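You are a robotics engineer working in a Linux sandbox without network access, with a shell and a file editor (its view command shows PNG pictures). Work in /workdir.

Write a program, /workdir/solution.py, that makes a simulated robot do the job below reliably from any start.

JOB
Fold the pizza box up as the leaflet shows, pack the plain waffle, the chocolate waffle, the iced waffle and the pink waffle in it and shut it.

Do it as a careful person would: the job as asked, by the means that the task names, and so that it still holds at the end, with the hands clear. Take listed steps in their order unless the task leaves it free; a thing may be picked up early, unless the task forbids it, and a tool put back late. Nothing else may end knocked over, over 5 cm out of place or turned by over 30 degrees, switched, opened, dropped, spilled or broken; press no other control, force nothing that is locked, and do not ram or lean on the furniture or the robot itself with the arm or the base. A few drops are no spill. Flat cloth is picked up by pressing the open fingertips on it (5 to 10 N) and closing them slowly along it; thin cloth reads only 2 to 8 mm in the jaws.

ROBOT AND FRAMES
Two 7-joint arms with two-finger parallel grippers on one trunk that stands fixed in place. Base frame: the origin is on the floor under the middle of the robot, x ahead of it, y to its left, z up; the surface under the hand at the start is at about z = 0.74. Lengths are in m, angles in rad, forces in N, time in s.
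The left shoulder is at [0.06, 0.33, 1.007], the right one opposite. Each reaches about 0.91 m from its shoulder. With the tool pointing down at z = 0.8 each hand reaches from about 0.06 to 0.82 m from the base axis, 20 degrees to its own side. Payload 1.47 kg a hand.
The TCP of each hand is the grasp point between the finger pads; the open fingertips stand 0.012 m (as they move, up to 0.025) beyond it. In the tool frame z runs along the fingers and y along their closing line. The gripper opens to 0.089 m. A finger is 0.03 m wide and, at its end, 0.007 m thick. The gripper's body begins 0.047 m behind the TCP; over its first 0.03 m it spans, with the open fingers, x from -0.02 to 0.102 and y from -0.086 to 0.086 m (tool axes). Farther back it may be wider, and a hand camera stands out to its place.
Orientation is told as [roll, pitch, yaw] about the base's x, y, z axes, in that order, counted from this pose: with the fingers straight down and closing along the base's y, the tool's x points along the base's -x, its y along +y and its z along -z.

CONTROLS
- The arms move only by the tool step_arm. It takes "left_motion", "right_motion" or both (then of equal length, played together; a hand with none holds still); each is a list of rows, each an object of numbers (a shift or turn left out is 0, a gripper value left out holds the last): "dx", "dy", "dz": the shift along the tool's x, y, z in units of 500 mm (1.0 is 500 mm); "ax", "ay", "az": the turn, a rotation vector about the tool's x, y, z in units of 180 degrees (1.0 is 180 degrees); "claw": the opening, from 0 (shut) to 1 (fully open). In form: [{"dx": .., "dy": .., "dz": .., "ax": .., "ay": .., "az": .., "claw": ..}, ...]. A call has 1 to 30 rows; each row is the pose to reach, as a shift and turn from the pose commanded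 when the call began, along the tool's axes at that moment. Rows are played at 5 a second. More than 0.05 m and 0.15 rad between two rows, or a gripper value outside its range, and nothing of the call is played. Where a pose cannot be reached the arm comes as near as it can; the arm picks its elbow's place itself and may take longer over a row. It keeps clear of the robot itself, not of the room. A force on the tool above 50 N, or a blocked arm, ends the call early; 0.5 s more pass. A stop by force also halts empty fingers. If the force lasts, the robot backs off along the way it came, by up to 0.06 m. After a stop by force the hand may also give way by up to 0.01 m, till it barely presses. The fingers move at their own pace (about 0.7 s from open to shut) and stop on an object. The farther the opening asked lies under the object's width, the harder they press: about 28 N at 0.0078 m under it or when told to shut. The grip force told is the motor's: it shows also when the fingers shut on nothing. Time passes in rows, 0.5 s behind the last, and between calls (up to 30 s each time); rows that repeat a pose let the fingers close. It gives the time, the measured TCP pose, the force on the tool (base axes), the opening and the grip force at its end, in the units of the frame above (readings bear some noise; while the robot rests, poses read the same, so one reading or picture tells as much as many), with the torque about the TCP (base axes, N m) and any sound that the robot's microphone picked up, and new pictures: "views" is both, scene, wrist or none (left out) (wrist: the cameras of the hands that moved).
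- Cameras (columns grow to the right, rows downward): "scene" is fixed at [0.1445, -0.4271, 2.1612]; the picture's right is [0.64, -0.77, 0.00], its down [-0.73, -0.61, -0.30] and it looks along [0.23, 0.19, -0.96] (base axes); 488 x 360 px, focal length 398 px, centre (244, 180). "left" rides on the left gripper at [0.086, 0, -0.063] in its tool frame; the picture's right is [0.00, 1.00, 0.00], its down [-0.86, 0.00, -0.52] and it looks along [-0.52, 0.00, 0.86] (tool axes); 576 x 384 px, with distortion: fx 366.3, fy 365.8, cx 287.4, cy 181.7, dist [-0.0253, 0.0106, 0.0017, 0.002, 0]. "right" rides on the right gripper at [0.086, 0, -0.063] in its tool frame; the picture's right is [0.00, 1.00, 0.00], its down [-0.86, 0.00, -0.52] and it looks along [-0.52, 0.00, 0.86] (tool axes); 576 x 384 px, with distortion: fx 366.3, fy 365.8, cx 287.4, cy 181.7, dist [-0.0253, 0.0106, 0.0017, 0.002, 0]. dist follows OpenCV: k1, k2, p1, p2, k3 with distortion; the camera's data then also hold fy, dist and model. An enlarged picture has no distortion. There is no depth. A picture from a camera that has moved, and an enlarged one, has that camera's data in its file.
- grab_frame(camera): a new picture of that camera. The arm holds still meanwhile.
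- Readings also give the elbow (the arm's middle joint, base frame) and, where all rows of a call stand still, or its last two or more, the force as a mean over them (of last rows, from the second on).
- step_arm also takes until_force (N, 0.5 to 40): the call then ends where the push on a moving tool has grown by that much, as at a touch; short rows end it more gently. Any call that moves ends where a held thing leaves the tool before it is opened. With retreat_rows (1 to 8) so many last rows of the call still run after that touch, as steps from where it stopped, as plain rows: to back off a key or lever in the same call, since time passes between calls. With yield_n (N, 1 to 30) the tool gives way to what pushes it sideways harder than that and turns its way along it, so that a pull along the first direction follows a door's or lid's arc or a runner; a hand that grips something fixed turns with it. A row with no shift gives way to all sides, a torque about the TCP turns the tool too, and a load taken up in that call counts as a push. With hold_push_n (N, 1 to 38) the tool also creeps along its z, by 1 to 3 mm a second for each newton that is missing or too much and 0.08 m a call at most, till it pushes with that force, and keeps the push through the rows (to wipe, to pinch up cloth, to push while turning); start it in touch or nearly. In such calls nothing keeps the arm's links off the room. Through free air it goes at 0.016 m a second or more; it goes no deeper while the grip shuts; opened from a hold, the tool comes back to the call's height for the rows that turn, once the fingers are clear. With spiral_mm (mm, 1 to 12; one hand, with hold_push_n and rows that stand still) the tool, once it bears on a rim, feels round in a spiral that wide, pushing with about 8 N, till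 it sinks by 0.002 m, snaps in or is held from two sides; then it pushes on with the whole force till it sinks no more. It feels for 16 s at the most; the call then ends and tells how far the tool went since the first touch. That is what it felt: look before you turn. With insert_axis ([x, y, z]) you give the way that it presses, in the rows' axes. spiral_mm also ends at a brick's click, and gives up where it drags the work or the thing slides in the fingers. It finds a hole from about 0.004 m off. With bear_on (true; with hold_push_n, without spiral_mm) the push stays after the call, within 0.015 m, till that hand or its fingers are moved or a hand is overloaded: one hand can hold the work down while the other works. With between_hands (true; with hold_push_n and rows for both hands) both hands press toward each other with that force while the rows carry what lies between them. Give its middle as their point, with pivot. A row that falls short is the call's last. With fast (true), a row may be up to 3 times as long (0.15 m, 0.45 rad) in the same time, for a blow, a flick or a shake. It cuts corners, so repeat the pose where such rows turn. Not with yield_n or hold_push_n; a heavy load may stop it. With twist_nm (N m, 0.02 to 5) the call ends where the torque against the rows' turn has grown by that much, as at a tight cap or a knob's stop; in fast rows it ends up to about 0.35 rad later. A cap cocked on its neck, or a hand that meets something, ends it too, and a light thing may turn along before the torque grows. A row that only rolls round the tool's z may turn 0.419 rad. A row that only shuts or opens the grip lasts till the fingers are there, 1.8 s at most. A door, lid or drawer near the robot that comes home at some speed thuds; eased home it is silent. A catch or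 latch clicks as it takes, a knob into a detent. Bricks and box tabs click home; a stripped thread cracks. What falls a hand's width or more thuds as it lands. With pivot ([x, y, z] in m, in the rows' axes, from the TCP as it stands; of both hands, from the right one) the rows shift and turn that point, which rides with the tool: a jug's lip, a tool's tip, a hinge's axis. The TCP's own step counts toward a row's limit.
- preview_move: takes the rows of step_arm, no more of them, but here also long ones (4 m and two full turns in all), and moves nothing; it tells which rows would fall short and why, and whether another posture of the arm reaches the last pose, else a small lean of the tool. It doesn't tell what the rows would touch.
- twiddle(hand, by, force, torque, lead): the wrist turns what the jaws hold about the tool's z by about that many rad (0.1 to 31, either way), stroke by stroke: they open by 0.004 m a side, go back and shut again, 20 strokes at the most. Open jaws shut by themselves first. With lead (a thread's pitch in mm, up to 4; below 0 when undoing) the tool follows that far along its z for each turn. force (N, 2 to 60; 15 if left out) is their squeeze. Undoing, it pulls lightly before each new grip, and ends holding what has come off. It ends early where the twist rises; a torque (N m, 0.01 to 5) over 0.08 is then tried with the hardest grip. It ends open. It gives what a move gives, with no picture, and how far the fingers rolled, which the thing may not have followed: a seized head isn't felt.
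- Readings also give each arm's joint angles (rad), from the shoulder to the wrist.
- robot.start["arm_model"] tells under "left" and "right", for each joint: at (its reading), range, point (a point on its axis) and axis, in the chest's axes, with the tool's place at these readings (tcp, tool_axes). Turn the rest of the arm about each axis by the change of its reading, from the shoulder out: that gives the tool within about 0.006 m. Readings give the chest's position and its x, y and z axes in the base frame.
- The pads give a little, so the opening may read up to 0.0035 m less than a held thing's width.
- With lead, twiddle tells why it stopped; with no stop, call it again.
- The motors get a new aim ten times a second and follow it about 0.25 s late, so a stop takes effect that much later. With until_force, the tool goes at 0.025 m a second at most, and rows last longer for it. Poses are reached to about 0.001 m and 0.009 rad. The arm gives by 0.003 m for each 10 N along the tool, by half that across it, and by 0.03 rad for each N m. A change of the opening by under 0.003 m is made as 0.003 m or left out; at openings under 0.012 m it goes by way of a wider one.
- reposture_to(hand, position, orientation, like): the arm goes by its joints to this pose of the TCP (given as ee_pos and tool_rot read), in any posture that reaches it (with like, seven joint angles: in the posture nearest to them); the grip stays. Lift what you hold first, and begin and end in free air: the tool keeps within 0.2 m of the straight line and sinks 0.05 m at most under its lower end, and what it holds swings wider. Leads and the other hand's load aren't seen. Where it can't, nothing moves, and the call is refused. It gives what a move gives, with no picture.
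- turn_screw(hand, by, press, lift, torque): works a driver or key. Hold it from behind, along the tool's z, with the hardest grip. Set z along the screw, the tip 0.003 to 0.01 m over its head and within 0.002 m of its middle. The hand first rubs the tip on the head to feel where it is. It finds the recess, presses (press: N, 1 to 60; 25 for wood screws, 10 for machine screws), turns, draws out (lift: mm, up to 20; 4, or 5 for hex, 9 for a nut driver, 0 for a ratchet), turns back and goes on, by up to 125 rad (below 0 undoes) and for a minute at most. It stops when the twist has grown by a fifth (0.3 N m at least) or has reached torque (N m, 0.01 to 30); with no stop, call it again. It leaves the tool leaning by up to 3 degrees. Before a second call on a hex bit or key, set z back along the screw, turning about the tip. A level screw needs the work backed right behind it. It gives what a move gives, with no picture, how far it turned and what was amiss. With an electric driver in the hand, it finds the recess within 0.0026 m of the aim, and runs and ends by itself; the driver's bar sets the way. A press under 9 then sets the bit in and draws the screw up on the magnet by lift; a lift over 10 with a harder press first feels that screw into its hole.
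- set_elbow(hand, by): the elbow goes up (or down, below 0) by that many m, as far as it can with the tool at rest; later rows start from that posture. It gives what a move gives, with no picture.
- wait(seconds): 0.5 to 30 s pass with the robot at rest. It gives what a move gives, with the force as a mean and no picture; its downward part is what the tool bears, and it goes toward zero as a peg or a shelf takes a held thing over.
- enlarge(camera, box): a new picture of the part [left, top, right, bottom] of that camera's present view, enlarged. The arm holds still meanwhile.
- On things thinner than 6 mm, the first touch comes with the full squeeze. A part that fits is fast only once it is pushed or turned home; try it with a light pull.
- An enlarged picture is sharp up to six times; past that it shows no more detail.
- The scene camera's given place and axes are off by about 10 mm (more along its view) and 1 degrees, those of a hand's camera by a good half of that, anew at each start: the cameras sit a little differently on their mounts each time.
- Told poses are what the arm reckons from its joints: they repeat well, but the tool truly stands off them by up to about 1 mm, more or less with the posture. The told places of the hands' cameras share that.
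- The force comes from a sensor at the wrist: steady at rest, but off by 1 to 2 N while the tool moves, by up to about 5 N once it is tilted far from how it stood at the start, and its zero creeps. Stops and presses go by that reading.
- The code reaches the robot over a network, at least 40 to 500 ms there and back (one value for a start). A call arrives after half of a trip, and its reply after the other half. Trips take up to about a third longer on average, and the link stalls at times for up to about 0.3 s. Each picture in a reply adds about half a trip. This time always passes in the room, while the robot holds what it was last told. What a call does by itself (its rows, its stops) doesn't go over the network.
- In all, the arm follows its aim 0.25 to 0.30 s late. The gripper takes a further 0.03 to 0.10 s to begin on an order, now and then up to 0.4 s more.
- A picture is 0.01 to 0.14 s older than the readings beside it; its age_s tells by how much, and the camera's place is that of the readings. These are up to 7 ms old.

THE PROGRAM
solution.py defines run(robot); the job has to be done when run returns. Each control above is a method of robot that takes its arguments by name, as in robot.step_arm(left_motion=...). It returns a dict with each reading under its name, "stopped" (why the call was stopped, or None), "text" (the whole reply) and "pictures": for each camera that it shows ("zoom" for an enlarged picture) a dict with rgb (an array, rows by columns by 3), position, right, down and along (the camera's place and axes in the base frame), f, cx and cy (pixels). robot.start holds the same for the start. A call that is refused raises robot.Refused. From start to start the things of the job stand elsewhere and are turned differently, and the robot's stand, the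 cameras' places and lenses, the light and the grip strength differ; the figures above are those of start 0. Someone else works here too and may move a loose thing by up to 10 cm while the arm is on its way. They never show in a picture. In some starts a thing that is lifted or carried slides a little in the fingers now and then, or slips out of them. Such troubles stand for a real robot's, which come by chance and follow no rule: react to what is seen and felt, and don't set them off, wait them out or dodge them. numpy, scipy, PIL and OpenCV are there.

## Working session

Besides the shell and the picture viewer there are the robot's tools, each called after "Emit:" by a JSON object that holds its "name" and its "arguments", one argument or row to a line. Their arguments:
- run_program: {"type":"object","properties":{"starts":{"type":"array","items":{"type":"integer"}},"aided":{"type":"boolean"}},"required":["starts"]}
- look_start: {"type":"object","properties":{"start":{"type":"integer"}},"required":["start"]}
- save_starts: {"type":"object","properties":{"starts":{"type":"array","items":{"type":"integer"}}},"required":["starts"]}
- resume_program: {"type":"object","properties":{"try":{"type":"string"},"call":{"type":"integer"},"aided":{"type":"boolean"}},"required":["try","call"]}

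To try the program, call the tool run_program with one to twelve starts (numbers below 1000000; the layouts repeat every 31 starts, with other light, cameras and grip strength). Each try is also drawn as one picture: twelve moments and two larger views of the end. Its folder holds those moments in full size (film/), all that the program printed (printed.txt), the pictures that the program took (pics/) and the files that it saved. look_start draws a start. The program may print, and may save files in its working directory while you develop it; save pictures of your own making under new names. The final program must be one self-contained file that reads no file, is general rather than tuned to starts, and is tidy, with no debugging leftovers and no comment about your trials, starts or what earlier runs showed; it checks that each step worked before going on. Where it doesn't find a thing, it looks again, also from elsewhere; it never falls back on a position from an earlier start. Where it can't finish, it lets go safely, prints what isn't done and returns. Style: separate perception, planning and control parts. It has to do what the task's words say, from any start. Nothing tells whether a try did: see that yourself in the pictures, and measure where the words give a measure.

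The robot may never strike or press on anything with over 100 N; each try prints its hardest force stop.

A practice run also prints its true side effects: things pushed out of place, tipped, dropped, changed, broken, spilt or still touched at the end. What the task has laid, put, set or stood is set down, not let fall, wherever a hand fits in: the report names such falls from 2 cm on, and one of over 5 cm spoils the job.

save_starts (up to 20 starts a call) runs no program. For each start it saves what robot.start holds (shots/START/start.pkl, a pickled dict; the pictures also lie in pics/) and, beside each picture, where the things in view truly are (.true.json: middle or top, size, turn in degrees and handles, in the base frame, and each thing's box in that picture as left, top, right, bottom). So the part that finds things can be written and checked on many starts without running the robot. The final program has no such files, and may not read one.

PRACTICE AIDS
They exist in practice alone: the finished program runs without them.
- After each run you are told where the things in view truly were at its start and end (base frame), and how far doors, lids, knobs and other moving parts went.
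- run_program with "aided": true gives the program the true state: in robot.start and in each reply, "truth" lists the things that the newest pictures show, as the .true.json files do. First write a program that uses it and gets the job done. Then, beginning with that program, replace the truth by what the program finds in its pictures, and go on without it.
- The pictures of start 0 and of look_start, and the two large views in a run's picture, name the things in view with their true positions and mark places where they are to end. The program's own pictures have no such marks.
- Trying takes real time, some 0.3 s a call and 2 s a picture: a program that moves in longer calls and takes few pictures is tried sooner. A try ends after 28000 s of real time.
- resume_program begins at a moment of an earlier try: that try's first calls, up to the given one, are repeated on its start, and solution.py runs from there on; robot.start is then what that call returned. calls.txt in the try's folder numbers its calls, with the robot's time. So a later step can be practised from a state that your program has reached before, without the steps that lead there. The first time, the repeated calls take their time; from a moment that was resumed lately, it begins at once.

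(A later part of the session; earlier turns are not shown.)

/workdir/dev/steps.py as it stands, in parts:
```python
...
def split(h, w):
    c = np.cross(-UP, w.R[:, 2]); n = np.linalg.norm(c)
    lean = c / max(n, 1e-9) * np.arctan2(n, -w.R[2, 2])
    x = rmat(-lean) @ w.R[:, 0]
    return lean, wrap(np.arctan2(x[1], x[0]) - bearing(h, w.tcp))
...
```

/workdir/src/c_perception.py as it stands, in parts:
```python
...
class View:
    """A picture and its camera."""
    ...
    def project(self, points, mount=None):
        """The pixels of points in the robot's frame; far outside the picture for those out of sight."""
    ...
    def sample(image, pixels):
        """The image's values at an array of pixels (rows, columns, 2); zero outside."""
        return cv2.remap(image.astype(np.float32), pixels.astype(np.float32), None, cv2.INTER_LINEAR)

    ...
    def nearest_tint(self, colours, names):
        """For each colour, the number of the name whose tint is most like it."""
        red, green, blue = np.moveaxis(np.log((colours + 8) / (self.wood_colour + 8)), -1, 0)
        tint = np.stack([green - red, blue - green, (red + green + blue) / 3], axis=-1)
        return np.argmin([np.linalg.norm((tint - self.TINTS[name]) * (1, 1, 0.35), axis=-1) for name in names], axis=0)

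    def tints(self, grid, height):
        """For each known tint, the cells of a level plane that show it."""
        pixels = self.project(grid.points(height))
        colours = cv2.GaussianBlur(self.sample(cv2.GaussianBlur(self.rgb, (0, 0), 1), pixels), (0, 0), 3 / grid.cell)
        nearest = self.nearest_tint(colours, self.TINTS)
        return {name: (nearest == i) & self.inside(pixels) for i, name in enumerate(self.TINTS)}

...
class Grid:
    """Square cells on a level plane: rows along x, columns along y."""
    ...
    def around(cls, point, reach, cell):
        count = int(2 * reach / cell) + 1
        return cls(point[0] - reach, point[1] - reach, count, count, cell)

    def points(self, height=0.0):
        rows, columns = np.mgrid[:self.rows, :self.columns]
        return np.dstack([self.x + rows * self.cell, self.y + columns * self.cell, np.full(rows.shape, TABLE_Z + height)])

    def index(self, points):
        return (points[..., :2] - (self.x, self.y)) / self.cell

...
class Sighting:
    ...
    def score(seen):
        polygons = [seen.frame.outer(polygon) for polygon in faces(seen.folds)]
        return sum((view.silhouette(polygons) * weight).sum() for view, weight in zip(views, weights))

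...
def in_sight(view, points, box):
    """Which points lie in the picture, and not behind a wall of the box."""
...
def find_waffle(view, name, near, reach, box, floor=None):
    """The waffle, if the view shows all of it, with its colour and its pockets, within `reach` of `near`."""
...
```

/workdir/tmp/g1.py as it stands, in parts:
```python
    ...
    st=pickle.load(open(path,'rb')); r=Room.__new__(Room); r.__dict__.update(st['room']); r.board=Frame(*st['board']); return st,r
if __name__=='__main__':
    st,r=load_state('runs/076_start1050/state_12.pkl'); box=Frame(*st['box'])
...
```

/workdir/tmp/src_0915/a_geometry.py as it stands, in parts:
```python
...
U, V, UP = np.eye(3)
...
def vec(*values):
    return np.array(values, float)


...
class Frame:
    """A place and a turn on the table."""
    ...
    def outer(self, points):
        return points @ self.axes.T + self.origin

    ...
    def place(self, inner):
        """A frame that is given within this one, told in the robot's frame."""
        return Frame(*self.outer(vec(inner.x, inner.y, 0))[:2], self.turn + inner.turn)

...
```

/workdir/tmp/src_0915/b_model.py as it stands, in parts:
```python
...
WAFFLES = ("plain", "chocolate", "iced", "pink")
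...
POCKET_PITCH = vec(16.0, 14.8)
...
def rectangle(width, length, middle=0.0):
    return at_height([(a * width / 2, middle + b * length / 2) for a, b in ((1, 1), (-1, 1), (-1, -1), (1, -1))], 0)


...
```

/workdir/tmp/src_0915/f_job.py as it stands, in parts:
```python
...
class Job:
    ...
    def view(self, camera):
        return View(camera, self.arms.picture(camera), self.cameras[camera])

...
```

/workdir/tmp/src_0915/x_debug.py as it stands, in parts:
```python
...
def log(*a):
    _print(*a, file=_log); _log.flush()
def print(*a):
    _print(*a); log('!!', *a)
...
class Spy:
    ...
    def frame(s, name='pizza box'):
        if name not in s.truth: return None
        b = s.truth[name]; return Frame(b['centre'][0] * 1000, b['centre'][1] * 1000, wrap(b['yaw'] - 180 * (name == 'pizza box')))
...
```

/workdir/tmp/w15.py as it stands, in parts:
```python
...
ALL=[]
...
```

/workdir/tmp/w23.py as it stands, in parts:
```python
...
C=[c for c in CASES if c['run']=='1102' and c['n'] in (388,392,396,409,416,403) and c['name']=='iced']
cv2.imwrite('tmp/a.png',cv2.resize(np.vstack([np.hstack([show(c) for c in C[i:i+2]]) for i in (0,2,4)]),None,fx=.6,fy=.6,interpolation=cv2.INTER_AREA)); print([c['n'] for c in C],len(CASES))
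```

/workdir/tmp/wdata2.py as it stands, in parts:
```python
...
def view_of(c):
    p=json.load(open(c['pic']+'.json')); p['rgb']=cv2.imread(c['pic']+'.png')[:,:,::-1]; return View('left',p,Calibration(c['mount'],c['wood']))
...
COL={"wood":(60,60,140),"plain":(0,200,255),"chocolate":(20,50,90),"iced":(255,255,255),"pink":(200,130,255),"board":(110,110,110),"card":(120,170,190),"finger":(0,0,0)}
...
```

```bash
cd /workdir; cat tmp/w15.py; cat tmp/wdata2.py; cat src/b_model.py
```

```text
exec(open('tmp/wdata.py').read()); OLD=CASES
exec(open('tmp/wdata2.py').read())
from multiprocessing import Pool
cv2.setNumThreads(1)
ALL=[]
for c in OLD:
    if c['floor']==58: continue
    f,z=c['T'][c['name']]
    ALL.append(dict(run=c['run'],n=c['n'],name=c['name'],v=c['view'],T=f,z=z,hover=c['reach']==30,box=c['box'] if c['walls'] else Frame(-1000,0,0),tilt=0,flat=not c['walls']))
ALL+=[c for c in CASES if c['tilt']<5 and not (c['run']=='1071' and c['n']>520)]
def one(i):
    c=ALL[i]; v=View('left',*c['v']) if 'v' in c else view_of(c); f,z,box=c['T'],c['z'],c['box']; rng=np.random.default_rng(i)
    floor=min((0,3,8),key=lambda k:abs(k-z)) if c['hover'] or c.get('flat') and abs(z-3)<2 else None
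    w=find_waffle(v,c['name'],f.origin+np.r_[rng.uniform(-1,1,2),0]*(12 if c['hover'] else 80),30 if c['hover'] else 150,box,floor)
    vis=in_sight(v,f.origin+UP*(z+19)+Frame(0,0,f.turn or 0).outer(rectangle(44,66))-vec(0,0,740),box).mean()
    e=None if not w else (np.hypot(w.frame.x-f.x,w.frame.y-f.y),0 if f.turn is None else abs(wrap(w.frame.turn-f.turn,180)),abs(w.floor-z))
    return (c['run'],c['n'],c['name'],'hover' if c['hover'] else 'find',vis,e)
t0=time.time(); R=Pool(2).map(one,range(len(ALL)),4); print(time.time()-t0)
for kind in ('find','hover'):
    print(kind,'good',sum(1 for r in R if r[3]==kind and r[5] and r[5][0]<6))
    print('  wrong',[(*r[:3],np.round(r[5]).astype(int).tolist()) for r in R if r[3]==kind and r[5] and (r[5][0]>=6 or r[5][2]>4)])
    print('  missed',[r[:3] for r in R if r[3]==kind and not r[5] and r[4]>0.8])
exec(open('tmp/lib.py').read())
import re,os
def pics_of(run):
    P=sorted(glob.glob(f'{run}/pics/*.png'),key=lambda p:int(os.path.basename(p).split('_')[0])); P=[p[:-4] for p in P if not os.path.basename(p).startswith('000')]
    N=[int(l.split()[0]) for l in open(run+'/calls.txt') if 'grab_frame' in l]
    return dict(zip(N[::-1],P[::-1]))
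def cases(run):
    if not os.path.exists(run+'/state_12.pkl'): return []
    st=pickle.load(open(run+'/state_12.pkl','rb')); L=open(run+'/log.txt').read(); L=L[L.index('== 12'):].split('== 13')[0]; pics=pics_of(run); out=[]; box=Frame(*st['box']); prev=''; last={}; calls={int(l.split()[0]):l for l in open(run+'/calls.txt')}
    for l in L.splitlines():
        m=re.search(r'fit right \[([^\]]*)\]',l)
        if m: box=Frame(*map(float,m[1].split()))
        m=re.match(r'  #(\d+) spot (\w+) (?:\[([^\]]*)\] (\S+) in box .* err \[([^\]]*)\] )?\[(0\.\d+, -?[\d.]+, [\d.]+)\] (\d+)',l)
        if m:
            n=int(m[1]); c=vec(*eval(m[6]))*1000; turn=None
            if m[3]: turn=float(m[3].split()[2])-float(m[5].split()[2])
            z=json.load(open(pics[n]+'.json'))['position'][2]*1000-740
            out.append(dict(run=run[-4:],n=n,name=m[2],pic=pics[n],mount=st['mounts']['left'],wood=st['woods']['left'],box=box,T=Frame(c[0],c[1],turn),z=c[2]-749.5,tilt=int(m[7]),hover=z<230))
    return out
def view_of(c):
    p=json.load(open(c['pic']+'.json')); p['rgb']=cv2.imread(c['pic']+'.png')[:,:,::-1]; return View('left',p,Calibration(c['mount'],c['wood']))
CASES=[c for r in sorted(glob.glob('runs/07[6-9]_*')+[r for r in glob.glob('runs/08[5-9]*')+glob.glob('runs/09*') if os.path.exists(r+'/state_0.pkl')]) for c in cases(r)]
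COL={"wood":(60,60,140),"plain":(0,200,255),"chocolate":(20,50,90),"iced":(255,255,255),"pink":(200,130,255),"board":(110,110,110),"card":(120,170,190),"finger":(0,0,0)}
def show(c):
    v=view_of(c); g=Grid.around(c['T'].origin,96,0.5); h=c['z']+19
    o=v.sample(v.rgb,v.project(g.points(h)))[:,:,::-1].astype('u1'); T=v.tints(Grid.around(c['T'].origin,96,2.),h-6); t=np.zeros((97,97,3),'u1')
    for k,m in T.items(): t[m]=COL[k]
    return np.hstack([v.rgb[:,:,::-1].astype('u1'),o[:384,:384],cv2.resize(t,(384,384),interpolation=0)])
# The blank, as it lies flat: creases and cut edges.
CARD = 3.0
HALF_WIDTH, HALF_LENGTH, WALL = 101.5, 106.6, 48.2
EAR_CREASE = 103.0
WALL_TOP, INNER_WALL = 6.7, 46.3
LID_HALF_WIDTH, LID_LENGTH, WING = 97.2, 202.8, 39.7
INNER_CREASE = HALF_LENGTH + WALL + WALL_TOP
LID_CREASE = -HALF_LENGTH - WALL
FLAP_CREASE = LID_CREASE - LID_LENGTH

# A waffle has three by five pockets; a topping leaves one end row bare. Its frame has u across it and v along it.
WAFFLES = ("plain", "chocolate", "iced", "pink")
WAFFLE_WIDTH, WAFFLE_LENGTH, WAFFLE_HEIGHT = 52.0, 78.0, 19.0
POCKET_PITCH = vec(16.0, 14.8)
BOARD_WIDTH, BOARD_LENGTH, BOARD_HEIGHT = 185.0, 270.0, 8.0


@dataclass(frozen=True)
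class Panel:
    """A piece of the blank: what it hangs on, a point of that crease, the way out from it, its outline."""
    parent: str
    crease: tuple
    outward: np.ndarray
    outline: list


def _panels():
    def mirrored(half):
        return half + [(-u, v) for u, v in reversed(half)]

    def strip(half_width, start, end):
        return mirrored([(half_width, start), (half_width, end)])

    inner_end = INNER_CREASE + INNER_WALL
    panels = {
        "base": Panel("", (0, 0), V, strip(HALF_WIDTH, -HALF_LENGTH, HALF_LENGTH)),
        "front wall": Panel("base", (0, HALF_LENGTH), V, strip(HALF_WIDTH, HALF_LENGTH, HALF_LENGTH + WALL)),
        "wall top": Panel("front wall", (0, HALF_LENGTH + WALL), V, strip(99, HALF_LENGTH + WALL, INNER_CREASE)),
        "inner wall": Panel("wall top", (0, INNER_CREASE), V, mirrored(
            [(99, INNER_CREASE), (96, inner_end), (73, inner_end), (70, inner_end + 3), (41, inner_end + 3), (38, inner_end)])),
        "back wall": Panel("base", (0, -HALF_LENGTH), -V, strip(HALF_WIDTH, LID_CREASE, -HALF_LENGTH)),
        "lid": Panel("back wall", (0, LID_CREASE), -V, strip(LID_HALF_WIDTH, FLAP_CREASE, LID_CREASE)),
        "flap": Panel("lid", (0, FLAP_CREASE), -V, mirrored([(92, FLAP_CREASE), (80, FLAP_CREASE - 39)])),
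    }
    rim = HALF_WIDTH + WALL
    for name, s in (("far", 1), ("near", -1)):
        def sided(outline):
            return [(s * u, v) for u, v in outline]

        panels[name + " side"] = Panel("base", (s * HALF_WIDTH, 0), s * U, sided(
            [(HALF_WIDTH, -EAR_CREASE), (rim, -EAR_CREASE), (rim, EAR_CREASE), (HALF_WIDTH, EAR_CREASE)]))
        for end, t, tip in ((" front ear", 1, 163.6), (" back ear", -1, 159.0)):
            panels[name + end] = Panel(name + " side", (0, t * EAR_CREASE), t * V, sided(
                [(103, t * EAR_CREASE), (148, t * EAR_CREASE), (148, t * (tip - 20)), (138, t * tip), (103, t * tip)]))
        panels[name + " wing"] = Panel("lid", (s * LID_HALF_WIDTH, 0), s * U, sided(
            [(LID_HALF_WIDTH, -160), (109, -164.5), (119.5, -175.5), (LID_HALF_WIDTH + WING, -205.5),
             (LID_HALF_WIDTH + WING, -335), (LID_HALF_WIDTH, -350.8)]))
    return panels


PANELS = _panels()


def placements(folds):
    """Each panel's turn and shift from its flat place, for the given crease angles."""
    placed = {"": (np.eye(3), ZERO)}
    for name, panel in PANELS.items():
        turn, shift = placed[panel.parent]
        if folds.get(name):
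            pivot = vec(*panel.crease, CARD / 2)
            own = turn_by(np.cross(panel.outward, UP) * folds[name])
            turn, shift = turn @ own, turn @ (pivot - own @ pivot) + shift
        placed[name] = turn, shift
    return placed


def at_height(outline, height):
    return np.column_stack([np.asarray(outline, float), np.full(len(outline), float(height))])


def rectangle(width, length, middle=0.0):
    return at_height([(a * width / 2, middle + b * length / 2) for a, b in ((1, 1), (-1, 1), (-1, -1), (1, -1))], 0)


def faces(folds):
    """Both faces of every panel, as polygons in the box's frame."""
    placed = placements(folds)
    return [at_height(panel.outline, z) @ placed[name][0].T + placed[name][1] for name, panel in PANELS.items() for z in (0, CARD)]


def along_outline(outline, spacing):
    """Points along a polygon, clear of its corners, and the direction at each."""
    points, directions = [], []
    for start, end in zip(np.array(outline, float), np.roll(outline, -1, axis=0)):
        count = int(np.linalg.norm(end - start) // spacing)
        points += [start + (end - start) * (k + 0.5) / count for k in range(count)]
        directions += [unit(end - start)] * count
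    return np.array(points), np.array(directions)
```

```bash
cd /workdir; cat tmp/lib.py; cp tmp/src_0915/c_perception.py src/c_perception.py; ./b.sh; time python3 tmp/w15.py
```

```text
import pickle,glob,json,time,sys
for f in sorted(glob.glob('/workdir/src/[a-f]_*.py')): exec(compile(open(f).read(),f,'exec'))
np.set_printoptions(precision=2,suppress=True,linewidth=200)
def draw(view,s,scale=2,search=3):
    im=cv2.resize(view.rgb[:,:,::-1].astype('u1'),None,fx=scale,fy=scale,interpolation=cv2.INTER_CUBIC)
    for p in faces(s.folds): cv2.polylines(im,[np.round(((view.project(s.frame.outer(p))+.5)*scale-.5)*16).astype('i4')],True,(255,120,0),1,cv2.LINE_AA,4)
    r=Rim(view,s.frame,s.folds,search)
    for t in r.targets: cv2.circle(im,tuple(np.round((t+.5)*scale-.5).astype(int)),1,(0,255,0),-1)
    return im
def load_view(path,mounts):
    p=json.load(open(path+'.json')); p['rgb']=cv2.imread(path+'.png')[:,:,::-1]; return View(path.split('_')[-1],p,Calibration(mounts[path.split('_')[-1]]))
232.7726972103119
find good 447
  wrong [('229', 96, 'iced', [29, 0, 0]), ('296', 79, 'iced', [30, 1, 0]), ('296', 98, 'iced', [30, 1, 0]), ('330', 79, 'iced', [29, 1, 0]), ('362', 80, 'iced', [30, 0, 0]), ('362', 96, 'iced', [30, 0, 0]), ('362', 117, 'iced', [29, 0, 0]), ('t9', 424, 'iced', [29, 0, 0]), ('t9', 439, 'pink', [6, 0, 10]), ('1102', 403, 'iced', [28, 0, 0]), ('1102', 420, 'iced', [28, 0, 0])]
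  missed [('495', 34, 'chocolate'), ('t9', 404, 'iced'), ('1038', 315, 'chocolate'), ('1115', 296, 'chocolate')]
hover good 348
  wrong [('1066', 327, 'iced', [40, 2, 0]), ('1071', 492, 'plain', [10, 0, 0]), ('1102', 388, 'iced', [29, 0, 0]), ('1102', 392, 'iced', [29, 0, 0]), ('1102', 452, 'iced', [29, 0, 0])]
  missed [('1102', 396, 'iced')]
real	3m56.110s
user	7m43.311s
sys	0m1.816s
```

```bash
cd /workdir; cat > tmp/w16.py <<'E'
exec(open('tmp/w15.py').read().split('def one')[0])
want=[('229',96),('296',79),('362',80),('1102',403),('1066',327),('1102',388)]
rows=[]
for i,c in enumerate(ALL):
    if (c['run'],c['n']) in want and c['name']=='iced':
        v=View('left',*c['v']) if 'v' in c else view_of(c); f,z,box=c['T'],c['z'],c['box']; rng=np.random.default_rng(i)
        floor=min((0,3,8),key=lambda k:abs(k-z)) if c['hover'] or c.get('flat') and abs(z-3)<2 else None
        w=find_waffle(v,c['name'],f.origin+np.r_[rng.uniform(-1,1,2),0]*(12 if c['hover'] else 80),30 if c['hover'] else 150,box,floor)
        g=Grid.around(f.origin,96,0.5); h=z+19
        o=np.ascontiguousarray(v.sample(v.rgb,v.project(g.points(h)))[:384,:384,::-1].astype('u1')); T=v.tints(Grid.around(f.origin,96,2.),h-3); t=np.zeros((97,97,3),'u1')
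        for k,m in T.items(): t[m]=COL[k]
        t=cv2.resize(t,(384,384),interpolation=0)
        for im in (o,t):
            cv2.polylines(im,[g.index(w.frame.outer(rectangle(52,78)))[:,::-1].astype('i4')],True,(0,0,255),1)
            cv2.circle(im,tuple(g.index(w.frame.outer(vec(0,30,0)))[::-1].astype(int)),4,(0,0,255),-1)
            cv2.circle(im,(192,192),4,(0,255,0),-1)
        rows.append(np.hstack([o,t])); print(c['run'],c['n'],w.frame,f)
cv2.imwrite('tmp/a.png',np.vstack([np.hstack(rows[i:i+2]) for i in range(0,len(rows)-1,2)]))
E
python3 tmp/w16.py
```

```text
229 96 Frame(x=np.float64(584.5461883899684), y=np.float64(-120.59378629657186), turn=np.float64(77.0)) Frame(x=613.0, y=-128.0, turn=-103.0)
296 79 Frame(x=np.float64(419.72572788394876), y=np.float64(-268.16794105451345), turn=np.float64(248.0)) Frame(x=447.0, y=-280.0, turn=-111.0)
362 80 Frame(x=np.float64(518.241894399878), y=np.float64(-151.45002135208193), turn=np.float64(270.0)) Frame(x=548.0, y=-153.0, turn=-90.0)
1066 327 Frame(x=np.float64(481.4978440677855), y=np.float64(-38.333054230867674), turn=np.float64(103.0)) Frame(x=np.float64(521.0), y=np.float64(-31.0), turn=285.0)
1102 388 Frame(x=np.float64(382.9366428493295), y=np.float64(2.668513632906766), turn=np.float64(90.0)) Frame(x=np.float64(412.0), y=np.float64(0.0), turn=90.0)
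1102 403 Frame(x=np.float64(384.46434699063286), y=np.float64(1.8459725658012758), turn=np.float64(90.0)) Frame(x=np.float64(412.0), y=np.float64(0.0), turn=270.0)
```

View /workdir/tmp/a.png

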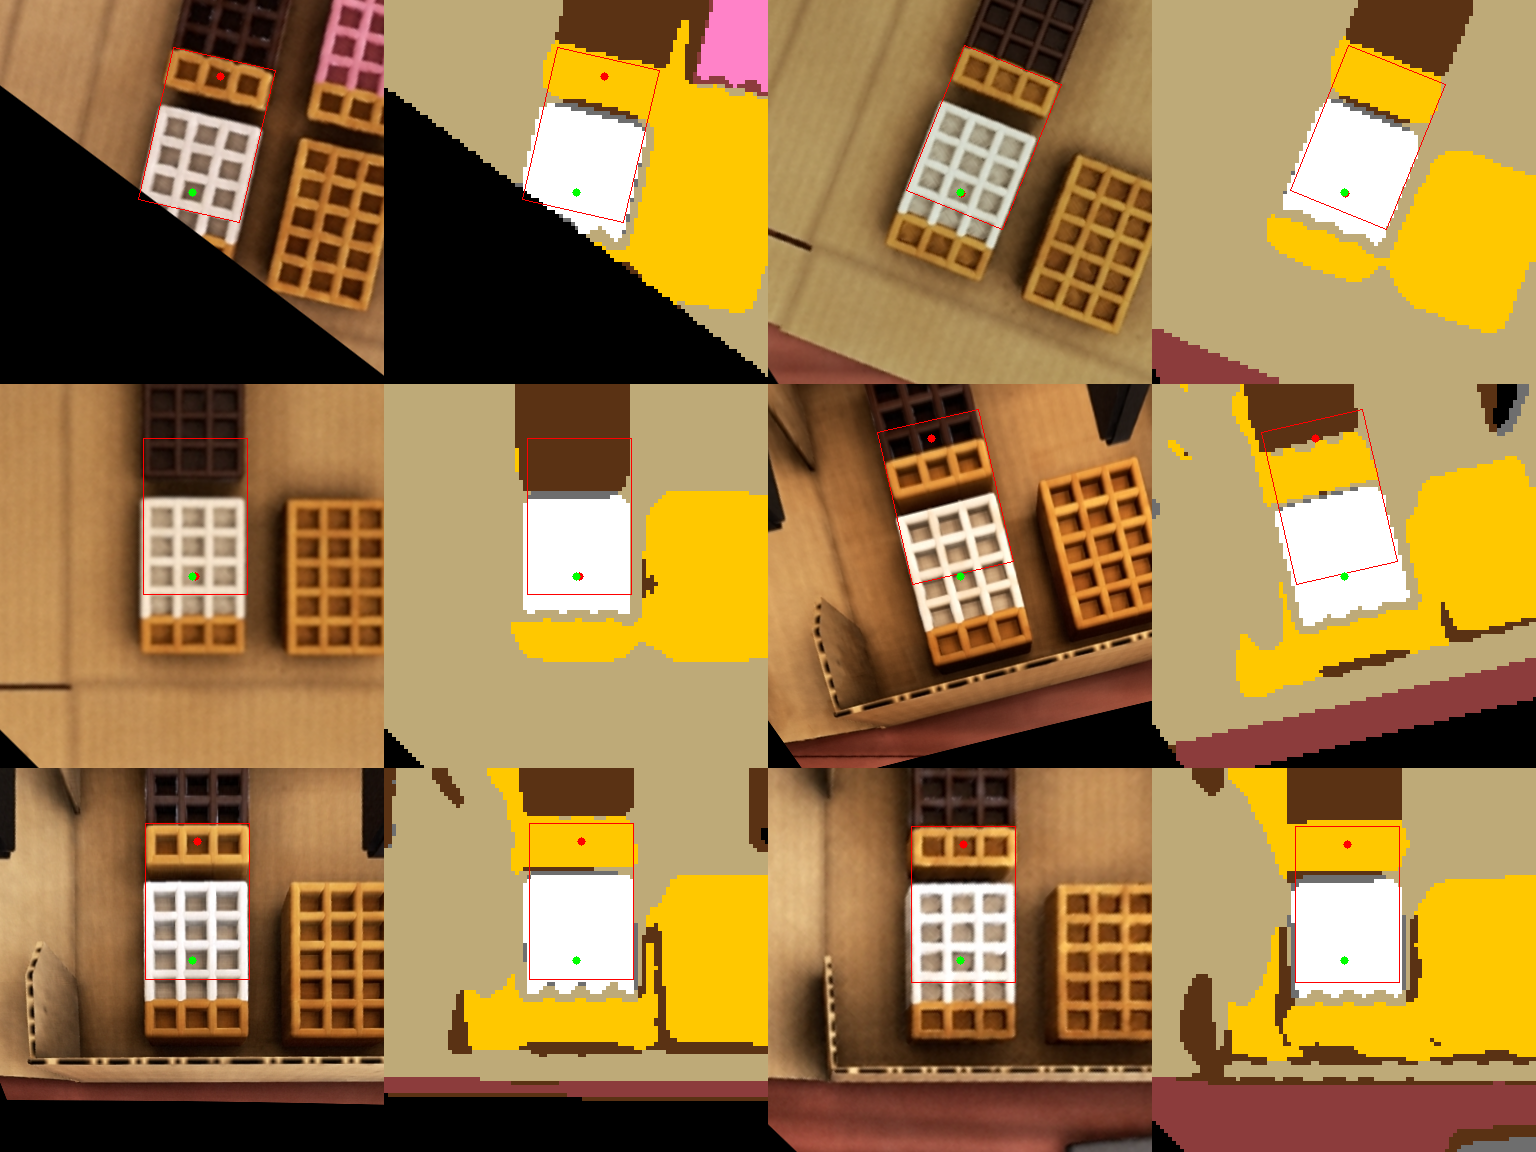

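```bash
cd /workdir; cat > tmp/w17.py <<'E'
exec(open('tmp/w15.py').read().split('def one')[0])
_op=on_pockets; LAST={}
def on_pockets(view, frame, height, box):
    def means(values): return values.reshape(5, 8, 9, 8, -1).mean(axis=(1, 3))
    phases = np.moveaxis(np.mgrid[-20:20, -36:36] + 0.5, 0, 2) / 8
    points = frame.outer(phases * POCKET_PITCH @ np.eye(2, 3) + UP * height)
    colours = view.sample(cv2.GaussianBlur(view.rgb, (0, 0), 0.8), view.project(points))
    depth = means(-np.log(colours.mean(axis=2, keepdims=True) + 8) * np.cos(2 * np.pi * phases))
    shown = means(in_sight(view, points, box))[..., 0]
    LAST.update(frame=(frame.x,frame.y,frame.turn),depth=depth,shown=shown,col=means(colours),wood=view.wood_colour,height=height)
    return _op(view,frame,height,box)
def one(i):
    c=ALL[i]; v=View('left',*c['v']) if 'v' in c else view_of(c); f,z,box=c['T'],c['z'],c['box']; rng=np.random.default_rng(i)
    floor=min((0,3,8),key=lambda k:abs(k-z)) if c['hover'] or c.get('flat') and abs(z-3)<2 else None
    w=find_waffle(v,c['name'],f.origin+np.r_[rng.uniform(-1,1,2),0]*(12 if c['hover'] else 80),30 if c['hover'] else 150,box,floor)
    vis=in_sight(v,f.origin+UP*(z+19)+Frame(0,0,f.turn or 0).outer(rectangle(44,66))-vec(0,0,740),box).mean()
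    return dict(LAST,run=c['run'],n=c['n'],name=c['name'],kind='hover' if c['hover'] else 'find',vis=vis,T=(f.x,f.y))
R=Pool(2).map(one,range(len(ALL)),4); pickle.dump(R,open('tmp/pock.pkl','wb'))
E
time python3 tmp/w17.py
cat > tmp/w18.py <<'E'
exec(open('tmp/lib.py').read())
R=pickle.load(open('tmp/pock.pkl','rb'))
class Vw(View):
    def __init__(s,w): s.wood_colour=w
def ev(score,label):
    good=0; wrong=[]; missed=[]
    for r in R:
        v=Vw(r['wood']); name=r['name']
        clearness=np.where(r['shown']>0.7,np.clip(r['depth'].min(axis=2)/0.06,0,1),0.6)
        windows=[np.s_[u:u+3,w:w+5] for u in range(3) for w in range(5)]
        best=max(windows,key=score(r,v,name,clearness))
        f=Frame(*r['frame']).place(Frame(*(vec(best[0].start-1,best[1].start-2)*POCKET_PITCH),0))
        col=r['col'][best][:,1:4].mean(axis=(0,1))
        if clearness[best].mean()<0.38 or r['shown'][best].mean()<0.85 or WAFFLES[v.nearest_tint(col,WAFFLES)]!=name:
            if r['vis']>0.8: missed.append((r['run'],r['n'],name))
            continue
        e=np.hypot(f.x-r['T'][0],f.y-r['T'][1])
        if e<8: good+=1
        else: wrong.append((r['run'],r['n'],name,int(e)))
    print(label,'good',good,'\n  wrong',wrong,'\n  missed',missed)
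base=lambda r,v,name,c:(lambda w:c[w].mean()+c[w].mean(axis=0).min())
if __name__=='__main__':
    ev(base,'base')
    for k in (1,2,4):
      for who in (('iced',),('iced','pink'),('iced','pink','chocolate')):
        def sc(r,v,name,c):
            coat=(v.nearest_tint(r['col'],WAFFLES)==WAFFLES.index(name))*(name in who)
            return lambda w:c[w].mean()+c[w].mean(axis=0).min()+k*coat[w].mean()
        ev(sc,f'{k} {who}')
    for r in R:
        if (r['run'],r['n']) in [('296',79),('362',80),('1066',327),('1102',388)] and r['name']=='iced':
            print(r['run']); print(r['depth'][1:4,:,0]); print(r['depth'][1:4,:,1]); print(Vw(r['wood']).nearest_tint(r['col'],WAFFLES)[1:4])
E
python3 tmp/w18.py | cut -c1-600
```

```text
base good 796 
  wrong [('229', 96, 'iced', 29), ('296', 79, 'iced', 30), ('296', 98, 'iced', 30), ('330', 79, 'iced', 29), ('362', 80, 'iced', 29), ('362', 96, 'iced', 29), ('362', 117, 'iced', 29), ('t9', 424, 'iced', 29), ('1066', 327, 'iced', 41), ('1071', 492, 'plain', 10), ('1102', 388, 'iced', 29), ('1102', 392, 'iced', 28), ('1102', 403, 'iced', 27), ('1102', 420, 'iced', 27), ('1102', 452, 'iced', 28)] 
  missed [('495', 34, 'chocolate'), ('t9', 404, 'iced'), ('1038', 315, 'chocolate'), ('1102', 396, 'iced'), ('1115', 296, 'chocolate')]
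1 ('iced',) good 799 
  wrong [('296', 79, 'iced', 30), ('296', 98, 'iced', 30), ('362', 96, 'iced', 29), ('362', 117, 'iced', 29), ('t9', 404, 'iced', 29), ('t9', 424, 'iced', 29), ('t9', 439, 'iced', 29), ('1066', 327, 'iced', 26), ('1071', 488, 'iced', 16), ('1071', 492, 'plain', 10), ('1071', 513, 'iced', 16), ('1102', 396, 'iced', 28), ('1102', 403, 'iced', 27), ('1102', 420, 'iced', 27)] 
  missed [('296', 34, 'iced'), ('495', 34, 'chocolate'), ('1038', 315, 'chocolate'), ('1115', 296, 'chocolate')]
1 ('iced', 'pink') good 799 
  wrong [('296', 79, 'iced', 30), ('296', 98, 'iced', 30), ('362', 96, 'iced', 29), ('362', 117, 'iced', 29), ('t9', 404, 'iced', 29), ('t9', 424, 'iced', 29), ('t9', 439, 'iced', 29), ('1066', 327, 'iced', 26), ('1071', 488, 'iced', 16), ('1071', 492, 'plain', 10), ('1071', 513, 'iced', 16), ('1102', 396, 'iced', 28), ('1102', 403, 'iced', 27), ('1102', 420, 'iced', 27)] 
  missed [('296', 34, 'iced'), ('495', 34, 'chocolate'), ('1038', 315, 'chocolate'), ('1115', 296, 'chocolate')]
1 ('iced', 'pink', 'chocolate') good 784 
  wrong [('296', 79, 'iced', 30), ('296', 98, 'iced', 30), ('362', 96, 'iced', 29), ('362', 117, 'iced', 29), ('t9', 404, 'iced', 29), ('t9', 424, 'iced', 29), ('t9', 439, 'iced', 29), ('1050', 333, 'chocolate', 14), ('1050', 368, 'chocolate', 14), ('1050', 382, 'chocolate', 14), ('1050', 389, 'chocolate', 15), ('1050', 403, 'chocolate', 14), ('1050', 424, 'chocolate', 14), ('1050', 431, 'chocolate', 15), ('1050', 438, 'chocolate', 14), ('1050', 452, 'chocolate', 15), ('1050', 459, 'chocolate', 15), ('1050', 466, 'chocolate', 14), ('1064', 326, 'chocolate', 15), ('1065', 281, 'chocolate', 15),
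  missed [('296', 34, 'iced'), ('495', 34, 'chocolate'), ('1038', 315, 'chocolate'), ('1115', 296, 'chocolate')]
2 ('iced',) good 795 
  wrong [('126', 79, 'iced', 14), ('330', 34, 'iced', 15), ('362', 35, 'iced', 14), ('t9', 404, 'iced', 29), ('t9', 424, 'iced', 29), ('1029', 377, 'iced', 13), ('1040', 324, 'iced', 15), ('1044', 304, 'iced', 13), ('1054', 317, 'iced', 15), ('1066', 327, 'iced', 11), ('1071', 488, 'iced', 16), ('1071', 492, 'plain', 10), ('1071', 513, 'iced', 16), ('1102', 396, 'iced', 13), ('1102', 403, 'iced', 12), ('1102', 420, 'iced', 27)] 
  missed [('296', 34, 'iced'), ('495', 34, 'chocolate'), ('1038', 315, 'chocolate'), ('1098', 291, 'iced'), ('1115', 296, 'chocolate')]
2 ('iced', 'pink') good 795 
  wrong [('126', 79, 'iced', 14), ('330', 34, 'iced', 15), ('362', 35, 'iced', 14), ('t9', 404, 'iced', 29), ('t9', 424, 'iced', 29), ('1029', 377, 'iced', 13), ('1040', 324, 'iced', 15), ('1044', 304, 'iced', 13), ('1054', 317, 'iced', 15), ('1066', 327, 'iced', 11), ('1071', 488, 'iced', 16), ('1071', 492, 'plain', 10), ('1071', 513, 'iced', 16), ('1102', 396, 'iced', 13), ('1102', 403, 'iced', 12), ('1102', 420, 'iced', 27)] 
  missed [('296', 34, 'iced'), ('495', 34, 'chocolate'), ('1038', 315, 'chocolate'), ('1098', 291, 'iced'), ('1115', 296, 'chocolate')]
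2 ('iced', 'pink', 'chocolate') good 765 
  wrong [('126', 79, 'iced', 14), ('330', 34, 'iced', 15), ('362', 35, 'iced', 14), ('t9', 404, 'iced', 29), ('t9', 424, 'iced', 29), ('1029', 377, 'iced', 13), ('1030', 289, 'chocolate', 14), ('1038', 330, 'chocolate', 16), ('1040', 324, 'iced', 15), ('1044', 304, 'iced', 13), ('1050', 333, 'chocolate', 14), ('1050', 340, 'chocolate', 15), ('1050', 347, 'chocolate', 14), ('1050', 368, 'chocolate', 14), ('1050', 382, 'chocolate', 14), ('1050', 389, 'chocolate', 15), ('1050', 403, 'chocolate', 14), ('1050', 417, 'chocolate', 15), ('1050', 424, 'chocolate', 14), ('1050', 431, 'chocolate', 14), (
  missed [('296', 34, 'iced'), ('495', 34, 'chocolate'), ('1038', 315, 'chocolate'), ('1098', 291, 'iced'), ('1115', 296, 'chocolate')]
4 ('iced',) good 756 
  wrong [('126', 34, 'iced', 13), ('126', 79, 'iced', 14), ('162', 79, 'iced', 15), ('196', 35, 'iced', 17), ('264', 35, 'iced', 21), ('264', 80, 'iced', 14), ('330', 34, 'iced', 15), ('362', 35, 'iced', 14), ('362', 68, 'iced', 18), ('395', 36, 'iced', 15), ('395', 81, 'iced', 15), ('495', 34, 'iced', 20), ('t9', 294, 'iced', 13), ('t9', 373, 'iced', 14), ('1024', 302, 'iced', 14), ('1029', 377, 'iced', 13), ('1029', 408, 'iced', 13), ('1036', 269, 'iced', 22), ('1036', 315, 'iced', 17), ('1038', 315, 'iced', 13), ('1038', 330, 'iced', 13), ('1040', 324, 'iced', 15), ('1040', 355, 'iced', 14)
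  missed [('296', 34, 'iced'), ('495', 34, 'chocolate'), ('1038', 315, 'chocolate'), ('1098', 291, 'iced'), ('1115', 296, 'chocolate')]
4 ('iced', 'pink') good 750 
  wrong [('126', 34, 'iced', 13), ('126', 79, 'iced', 14), ('162', 79, 'iced', 15), ('196', 35, 'iced', 17), ('264', 35, 'iced', 21), ('264', 80, 'iced', 14), ('330', 34, 'iced', 15), ('362', 35, 'iced', 14), ('362', 68, 'iced', 18), ('395', 36, 'iced', 15), ('395', 81, 'iced', 15), ('495', 34, 'iced', 20), ('t9', 294, 'iced', 13), ('t9', 373, 'iced', 14), ('t9', 420, 'pink', 13), ('1024', 302, 'iced', 14), ('1029', 377, 'iced', 13), ('1029', 408, 'iced', 13), ('1036', 269, 'iced', 22), ('1036', 315, 'iced', 17), ('1038', 315, 'iced', 13), ('1038', 330, 'iced', 13), ('1038', 330, 'pink', 14), 
  missed [('296', 34, 'iced'), ('495', 34, 'chocolate'), ('1038', 315, 'chocolate'), ('1098', 291, 'iced'), ('1115', 296, 'chocolate')]
4 ('iced', 'pink', 'chocolate') good 669 
  wrong [('126', 34, 'iced', 13), ('126', 79, 'iced', 14), ('162', 79, 'iced', 15), ('196', 35, 'iced', 17), ('196', 53, 'chocolate', 17), ('264', 35, 'iced', 21), ('264', 80, 'iced', 14), ('264', 99, 'chocolate', 29), ('330', 34, 'iced', 15), ('362', 35, 'iced', 14), ('362', 53, 'chocolate', 12), ('362', 68, 'iced', 18), ('362', 80, 'chocolate', 14), ('362', 96, 'chocolate', 28), ('362', 113, 'chocolate', 14), ('395', 36, 'iced', 15), ('395', 54, 'chocolate', 13), ('395', 81, 'iced', 15), ('395', 96, 'chocolate', 27), ('427', 95, 'chocolate', 16), ('461', 52, 'chocolate', 15), ('461', 79, 'ch
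  missed [('126', 34, 'chocolate'), ('296', 34, 'iced'), ('495', 34, 'chocolate'), ('1038', 315, 'chocolate'), ('1098', 291, 'iced'), ('1115', 296, 'chocolate')]
296
[[ 0.08  0.04  0.06  0.07  0.07  0.09  0.08  0.01 -0.  ]
 [ 0.07  0.01  0.07  0.06  0.06  0.08  0.08  0.01  0.  ]
 [ 0.08  0.02  0.06  0.05  0.06  0.07  0.05  0.01  0.  ]]
[[ 0.09  0.29  0.06  0.06  0.07  0.01  0.09  0.02 -0.02]
 [ 0.07  0.38  0.06  0.06  0.06 -0.    0.1   0.02 -0.03]
 [ 0.09  0.31  0.06  0.06  0.06  0.01  0.09  0.01 -0.02]]
[[0 0 2 2 2 2 0 0 2]
 [0 1 2 2 2 2 0 0 0]
 [0 0 2 2 2 2 0 0 0]]
362
[[ 0.09  0.03  0.06  0.06  0.06  0.06  0.08  0.    0.  ]
 [ 0.08  0.    0.08  0.08  0.07  0.08  0.1  -0.    0.  ]
 [ 0.09  0.02  0.07  0.08  0.07  0.08  0.1   0.01 -0.  ]]
[[ 0.07  0.2   0.06  0.07  0.07  0.01  0.1   0.03 -0.01]
 [ 0.06  0.3   0.07  0.08  0.08  0.01  0.11  0.03 -0.01]
 [ 0.07  0.27  0.06  0.07  0.08  0.01  0.1   0.02 -0.02]]
[[1 1 2 2 2 2 0 0 0]
 [1 1 2 2 2 2 0 0 0]
 [1 1 2 2 2 2 0 0 0]]
1066
[[0.06 0.1  0.1  0.09 0.11 0.   0.13 0.21 0.21]
 [0.09 0.11 0.11 0.09 0.12 0.01 0.13 0.21 0.2 ]
 [0.09 0.11 0.11 0.11 0.11 0.02 0.16 0.22 0.2 ]]
[[ 0.04 -0.01  0.1   0.12  0.14  0.42  0.19  0.26  0.15]
 [ 0.01 -0.04  0.09  0.12  0.12  0.49  0.19  0.31  0.19]
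 [-0.04 -0.05  0.05  0.09  0.12  0.47  0.21  0.35  0.24]]
[[0 2 2 2 2 0 0 1 1]
 [0 2 2 2 2 2 0 1 1]
 [0 2 2 2 2 2 0 1 1]]
1102
[[0.16 0.15 0.12 0.11 0.11 0.   0.15 0.24 0.24]
 [0.15 0.16 0.13 0.12 0.13 0.01 0.15 0.19 0.23]
 [0.15 0.15 0.13 0.12 0.12 0.02 0.16 0.22 0.23]]
[[ 0.08  0.01  0.11  0.12  0.13  0.41  0.16  0.32  0.23]
 [ 0.1  -0.    0.11  0.13  0.14  0.46  0.17  0.35  0.25]
 [ 0.09  0.    0.11  0.11  0.14  0.38  0.19  0.36  0.29]]
[[0 2 2 2 2 1 0 1 1]
 [0 2 2 2 2 1 0 1 1]
 [0 2 2 2 2 0 0 1 1]]
real	3m44.874s
user	7m20.595s
sys	0m2.741s
```

```bash
cd /workdir; cat > tmp/w19.py <<'E'
src=open('tmp/w18.py').read().split("if __name__")[0]; exec(src)
def parts(r): 
    d=np.where(r['shown'][...,None]>0.7,np.clip(r['depth']/0.06,0,1),0.6); return d[...,0],d[...,1]
for label,fn in {
 'rowacross':lambda c,a,l,w:c[w].mean()+a[w].mean(axis=0).min(),
 'rowacross+col':lambda c,a,l,w:c[w].mean()+a[w].mean(axis=0).min()+l[w].mean(axis=1).min(),
 'all':lambda c,a,l,w:c[w].mean()+a[w].mean(axis=0).min()+0.5*c[w].mean(axis=0).min(),
 'sep':lambda c,a,l,w:a[w].mean(axis=0).min()+l[w].mean(axis=1).min()+(a[w].mean()+l[w].mean())/2,
 'sep2':lambda c,a,l,w:2*a[w].mean(axis=0).min()+c[w].mean(),
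 }.items():
  for pen in (0,0.05,0.12):
    def sc(r,v,name,c):
        a,l=parts(r); return lambda w:fn(c,a,l,w)-pen*(abs(w[0].start-1)+abs(w[1].start-2))
    ev(sc,f'{label} {pen}')
E
python3 tmp/w19.py | cut -c1-420
```

```text
rowacross 0 good 809 
  wrong [('1038', 330, 'pink', 16), ('1040', 324, 'iced', 14), ('1071', 492, 'plain', 10)] 
  missed [('495', 34, 'chocolate'), ('1038', 315, 'chocolate'), ('1115', 296, 'chocolate')]
rowacross 0.05 good 811 
  wrong [('229', 96, 'iced', 29), ('t9', 385, 'plain', 18), ('t9', 420, 'plain', 16), ('t9', 439, 'iced', 29), ('1038', 330, 'pink', 16), ('1071', 492, 'plain', 10)] 
  missed [('495', 34, 'chocolate'), ('1038', 315, 'chocolate'), ('1115', 296, 'chocolate')]
rowacross 0.12 good 813 
  wrong [('229', 96, 'iced', 29), ('296', 94, 'iced', 29), ('t9', 385, 'plain', 18), ('t9', 420, 'plain', 16), ('t9', 439, 'iced', 29), ('1071', 492, 'plain', 10)] 
  missed [('1038', 315, 'chocolate'), ('1115', 296, 'chocolate')]
rowacross+col 0 good 811 
  wrong [('229', 96, 'iced', 29), ('264', 80, 'plain', 42), ('296', 94, 'iced', 44), ('1071', 492, 'plain', 10)] 
  missed [('495', 34, 'chocolate'), ('1038', 315, 'chocolate'), ('1115', 296, 'chocolate')]
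rowacross+col 0.05 good 812 
  wrong [('229', 96, 'iced', 29), ('264', 80, 'plain', 42), ('296', 94, 'iced', 29), ('t9', 439, 'iced', 44), ('1071', 492, 'plain', 10)] 
  missed [('1038', 315, 'chocolate'), ('1115', 296, 'chocolate')]
rowacross+col 0.12 good 811 
  wrong [('229', 96, 'iced', 29), ('296', 94, 'iced', 29), ('t9', 404, 'iced', 29), ('t9', 439, 'iced', 44), ('1066', 327, 'iced', 26), ('1071', 492, 'plain', 10)] 
  missed [('1038', 315, 'chocolate'), ('1115', 296, 'chocolate')]
all 0 good 809 
  wrong [('1038', 330, 'pink', 16), ('1050', 424, 'chocolate', 15), ('1065', 281, 'chocolate', 15), ('1071', 492, 'plain', 10)] 
  missed [('495', 34, 'chocolate'), ('1038', 315, 'chocolate'), ('1115', 296, 'chocolate')]
all 0.05 good 810 
  wrong [('229', 96, 'iced', 29), ('296', 94, 'iced', 29), ('t9', 439, 'iced', 29), ('1038', 330, 'pink', 16), ('1050', 424, 'chocolate', 15), ('1071', 492, 'plain', 10)] 
  missed [('495', 34, 'chocolate'), ('1038', 315, 'chocolate'), ('1115', 296, 'chocolate')]
all 0.12 good 811 
  wrong [('229', 96, 'iced', 29), ('296', 94, 'iced', 29), ('t9', 404, 'iced', 29), ('t9', 439, 'iced', 29), ('1071', 492, 'plain', 10)] 
  missed [('495', 34, 'chocolate'), ('1038', 315, 'chocolate'), ('1115', 296, 'chocolate')]
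sep 0 good 812 
  wrong [('229', 96, 'iced', 29), ('264', 80, 'plain', 42), ('296', 94, 'iced', 44), ('1071', 492, 'plain', 10)] 
  missed [('1038', 315, 'chocolate'), ('1115', 296, 'chocolate')]
sep 0.05 good 812 
  wrong [('229', 96, 'iced', 29), ('264', 80, 'plain', 42), ('296', 94, 'iced', 29), ('t9', 439, 'iced', 44), ('1071', 492, 'plain', 10)] 
  missed [('1038', 315, 'chocolate'), ('1115', 296, 'chocolate')]
sep 0.12 good 813 
  wrong [('229', 96, 'iced', 29), ('296', 94, 'iced', 29), ('t9', 404, 'iced', 29), ('t9', 439, 'iced', 44), ('1071', 492, 'plain', 10)] 
  missed [('1038', 315, 'chocolate')]
sep2 0 good 796 
  wrong [('461', 94, 'iced', 15), ('t9', 385, 'iced', 15), ('t9', 385, 'plain', 18), ('t9', 420, 'plain', 16), ('1024', 302, 'iced', 15), ('1038', 315, 'iced', 17), ('1038', 330, 'iced', 16), ('1038', 330, 'pink', 16), ('1040', 324, 'iced', 14), ('1050', 347, 'chocolate', 15), ('1050', 382, 'chocolate', 16), ('1050', 424, 'chocolate', 15), ('1054', 345, 'chocolate', 12), ('1054', 364, 'iced', 17), ('1065', 281, 'choc
  missed [('296', 34, 'iced'), ('495', 34, 'chocolate'), ('1038', 315, 'chocolate'), ('1115', 296, 'chocolate')]
sep2 0.05 good 800 
  wrong [('461', 94, 'iced', 15), ('t9', 385, 'iced', 15), ('t9', 385, 'plain', 18), ('t9', 420, 'plain', 16), ('1038', 315, 'iced', 17), ('1038', 330, 'iced', 16), ('1038', 330, 'pink', 16), ('1040', 324, 'iced', 14), ('1050', 382, 'chocolate', 16), ('1050', 424, 'chocolate', 15), ('1065', 281, 'chocolate', 15), ('1071', 492, 'plain', 10), ('1098', 291, 'iced', 17), ('1115', 304, 'chocolate', 15)] 
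  missed [('296', 34, 'iced'), ('495', 34, 'chocolate'), ('1038', 315, 'chocolate'), ('1115', 296, 'chocolate')]
sep2 0.12 good 807 
  wrong [('229', 96, 'iced', 29), ('495', 34, 'chocolate', 13), ('t9', 385, 'plain', 18), ('t9', 420, 'plain', 16), ('1038', 315, 'iced', 17), ('1038', 330, 'iced', 16), ('1038', 330, 'pink', 16), ('1040', 324, 'iced', 14), ('1050', 424, 'chocolate', 15), ('1071', 492, 'plain', 10)] 
  missed [('1038', 315, 'chocolate'), ('1115', 296, 'chocolate')]
```

```bash
cd /workdir; cat > tmp/w19.py <<'E'
src=open('tmp/w18.py').read().split("if __name__")[0]; exec(src)
def parts(r,s=0.06): 
    d=np.where(r['shown'][...,None]>0.7,np.clip(r['depth']/s,0,1),0.6); return d[...,0],d[...,1]
for label,fn in {
 'a':lambda c,a,l,w:c[w].mean()+0.7*a[w].mean(axis=0).min(),
 'b':lambda c,a,l,w:c[w].mean()+0.5*a[w].mean(axis=0).min(),
 'c':lambda c,a,l,w:c[w].mean()+a[w].mean(axis=0).min()+0.25*c[w].mean(axis=0).min(),
 'd':lambda c,a,l,w:c[w].mean()+a[w].mean(axis=0).min()+0.25*c[w].mean(axis=1).min(),
 }.items():
  for pen in (0,0.02):
    def sc(r,v,name,c):
        a,l=parts(r); return lambda w:fn(c,a,l,w)-pen*(abs(w[0].start-1)+abs(w[1].start-2))
    ev(sc,f'{label} {pen}')
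print([(r['run'],r['n'],r['kind'],r['vis']) for r in R if (r['run'],r['n'],r['name']) in [('1038',330,'pink'),('1040',324,'iced')]])
E
python3 tmp/w19.py | cut -c1-420
```

```text
a 0 good 810 
  wrong [('1038', 330, 'pink', 16), ('1071', 492, 'plain', 10)] 
  missed [('495', 34, 'chocolate'), ('1038', 315, 'chocolate'), ('1115', 296, 'chocolate')]
a 0.02 good 812 
  wrong [('229', 96, 'iced', 29), ('t9', 439, 'iced', 44), ('1071', 492, 'plain', 10)] 
  missed [('495', 34, 'chocolate'), ('1038', 315, 'chocolate'), ('1115', 296, 'chocolate')]
b 0 good 811 
  wrong [('229', 96, 'iced', 29), ('1071', 492, 'plain', 10)] 
  missed [('495', 34, 'chocolate'), ('1038', 315, 'chocolate'), ('1115', 296, 'chocolate')]
b 0.02 good 812 
  wrong [('229', 96, 'iced', 29), ('296', 94, 'iced', 29), ('t9', 439, 'iced', 44), ('1071', 492, 'plain', 10)] 
  missed [('495', 34, 'chocolate'), ('1038', 315, 'chocolate'), ('1115', 296, 'chocolate')]
c 0 good 810 
  wrong [('1038', 330, 'pink', 16), ('1050', 424, 'chocolate', 15), ('1071', 492, 'plain', 10)] 
  missed [('495', 34, 'chocolate'), ('1038', 315, 'chocolate'), ('1115', 296, 'chocolate')]
c 0.02 good 811 
  wrong [('t9', 439, 'iced', 44), ('1038', 330, 'pink', 16), ('1071', 492, 'plain', 10)] 
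  missed [('495', 34, 'chocolate'), ('1038', 315, 'chocolate'), ('1115', 296, 'chocolate')]
d 0 good 811 
  wrong [('1071', 492, 'plain', 10)] 
  missed [('495', 34, 'chocolate'), ('1038', 315, 'chocolate'), ('1115', 296, 'chocolate')]
d 0.02 good 811 
  wrong [('1071', 492, 'plain', 10)] 
  missed [('495', 34, 'chocolate'), ('1038', 315, 'chocolate'), ('1115', 296, 'chocolate')]
[('1038', 330, 'find', np.float64(1.0)), ('1040', 324, 'find', np.float64(1.0))]
```

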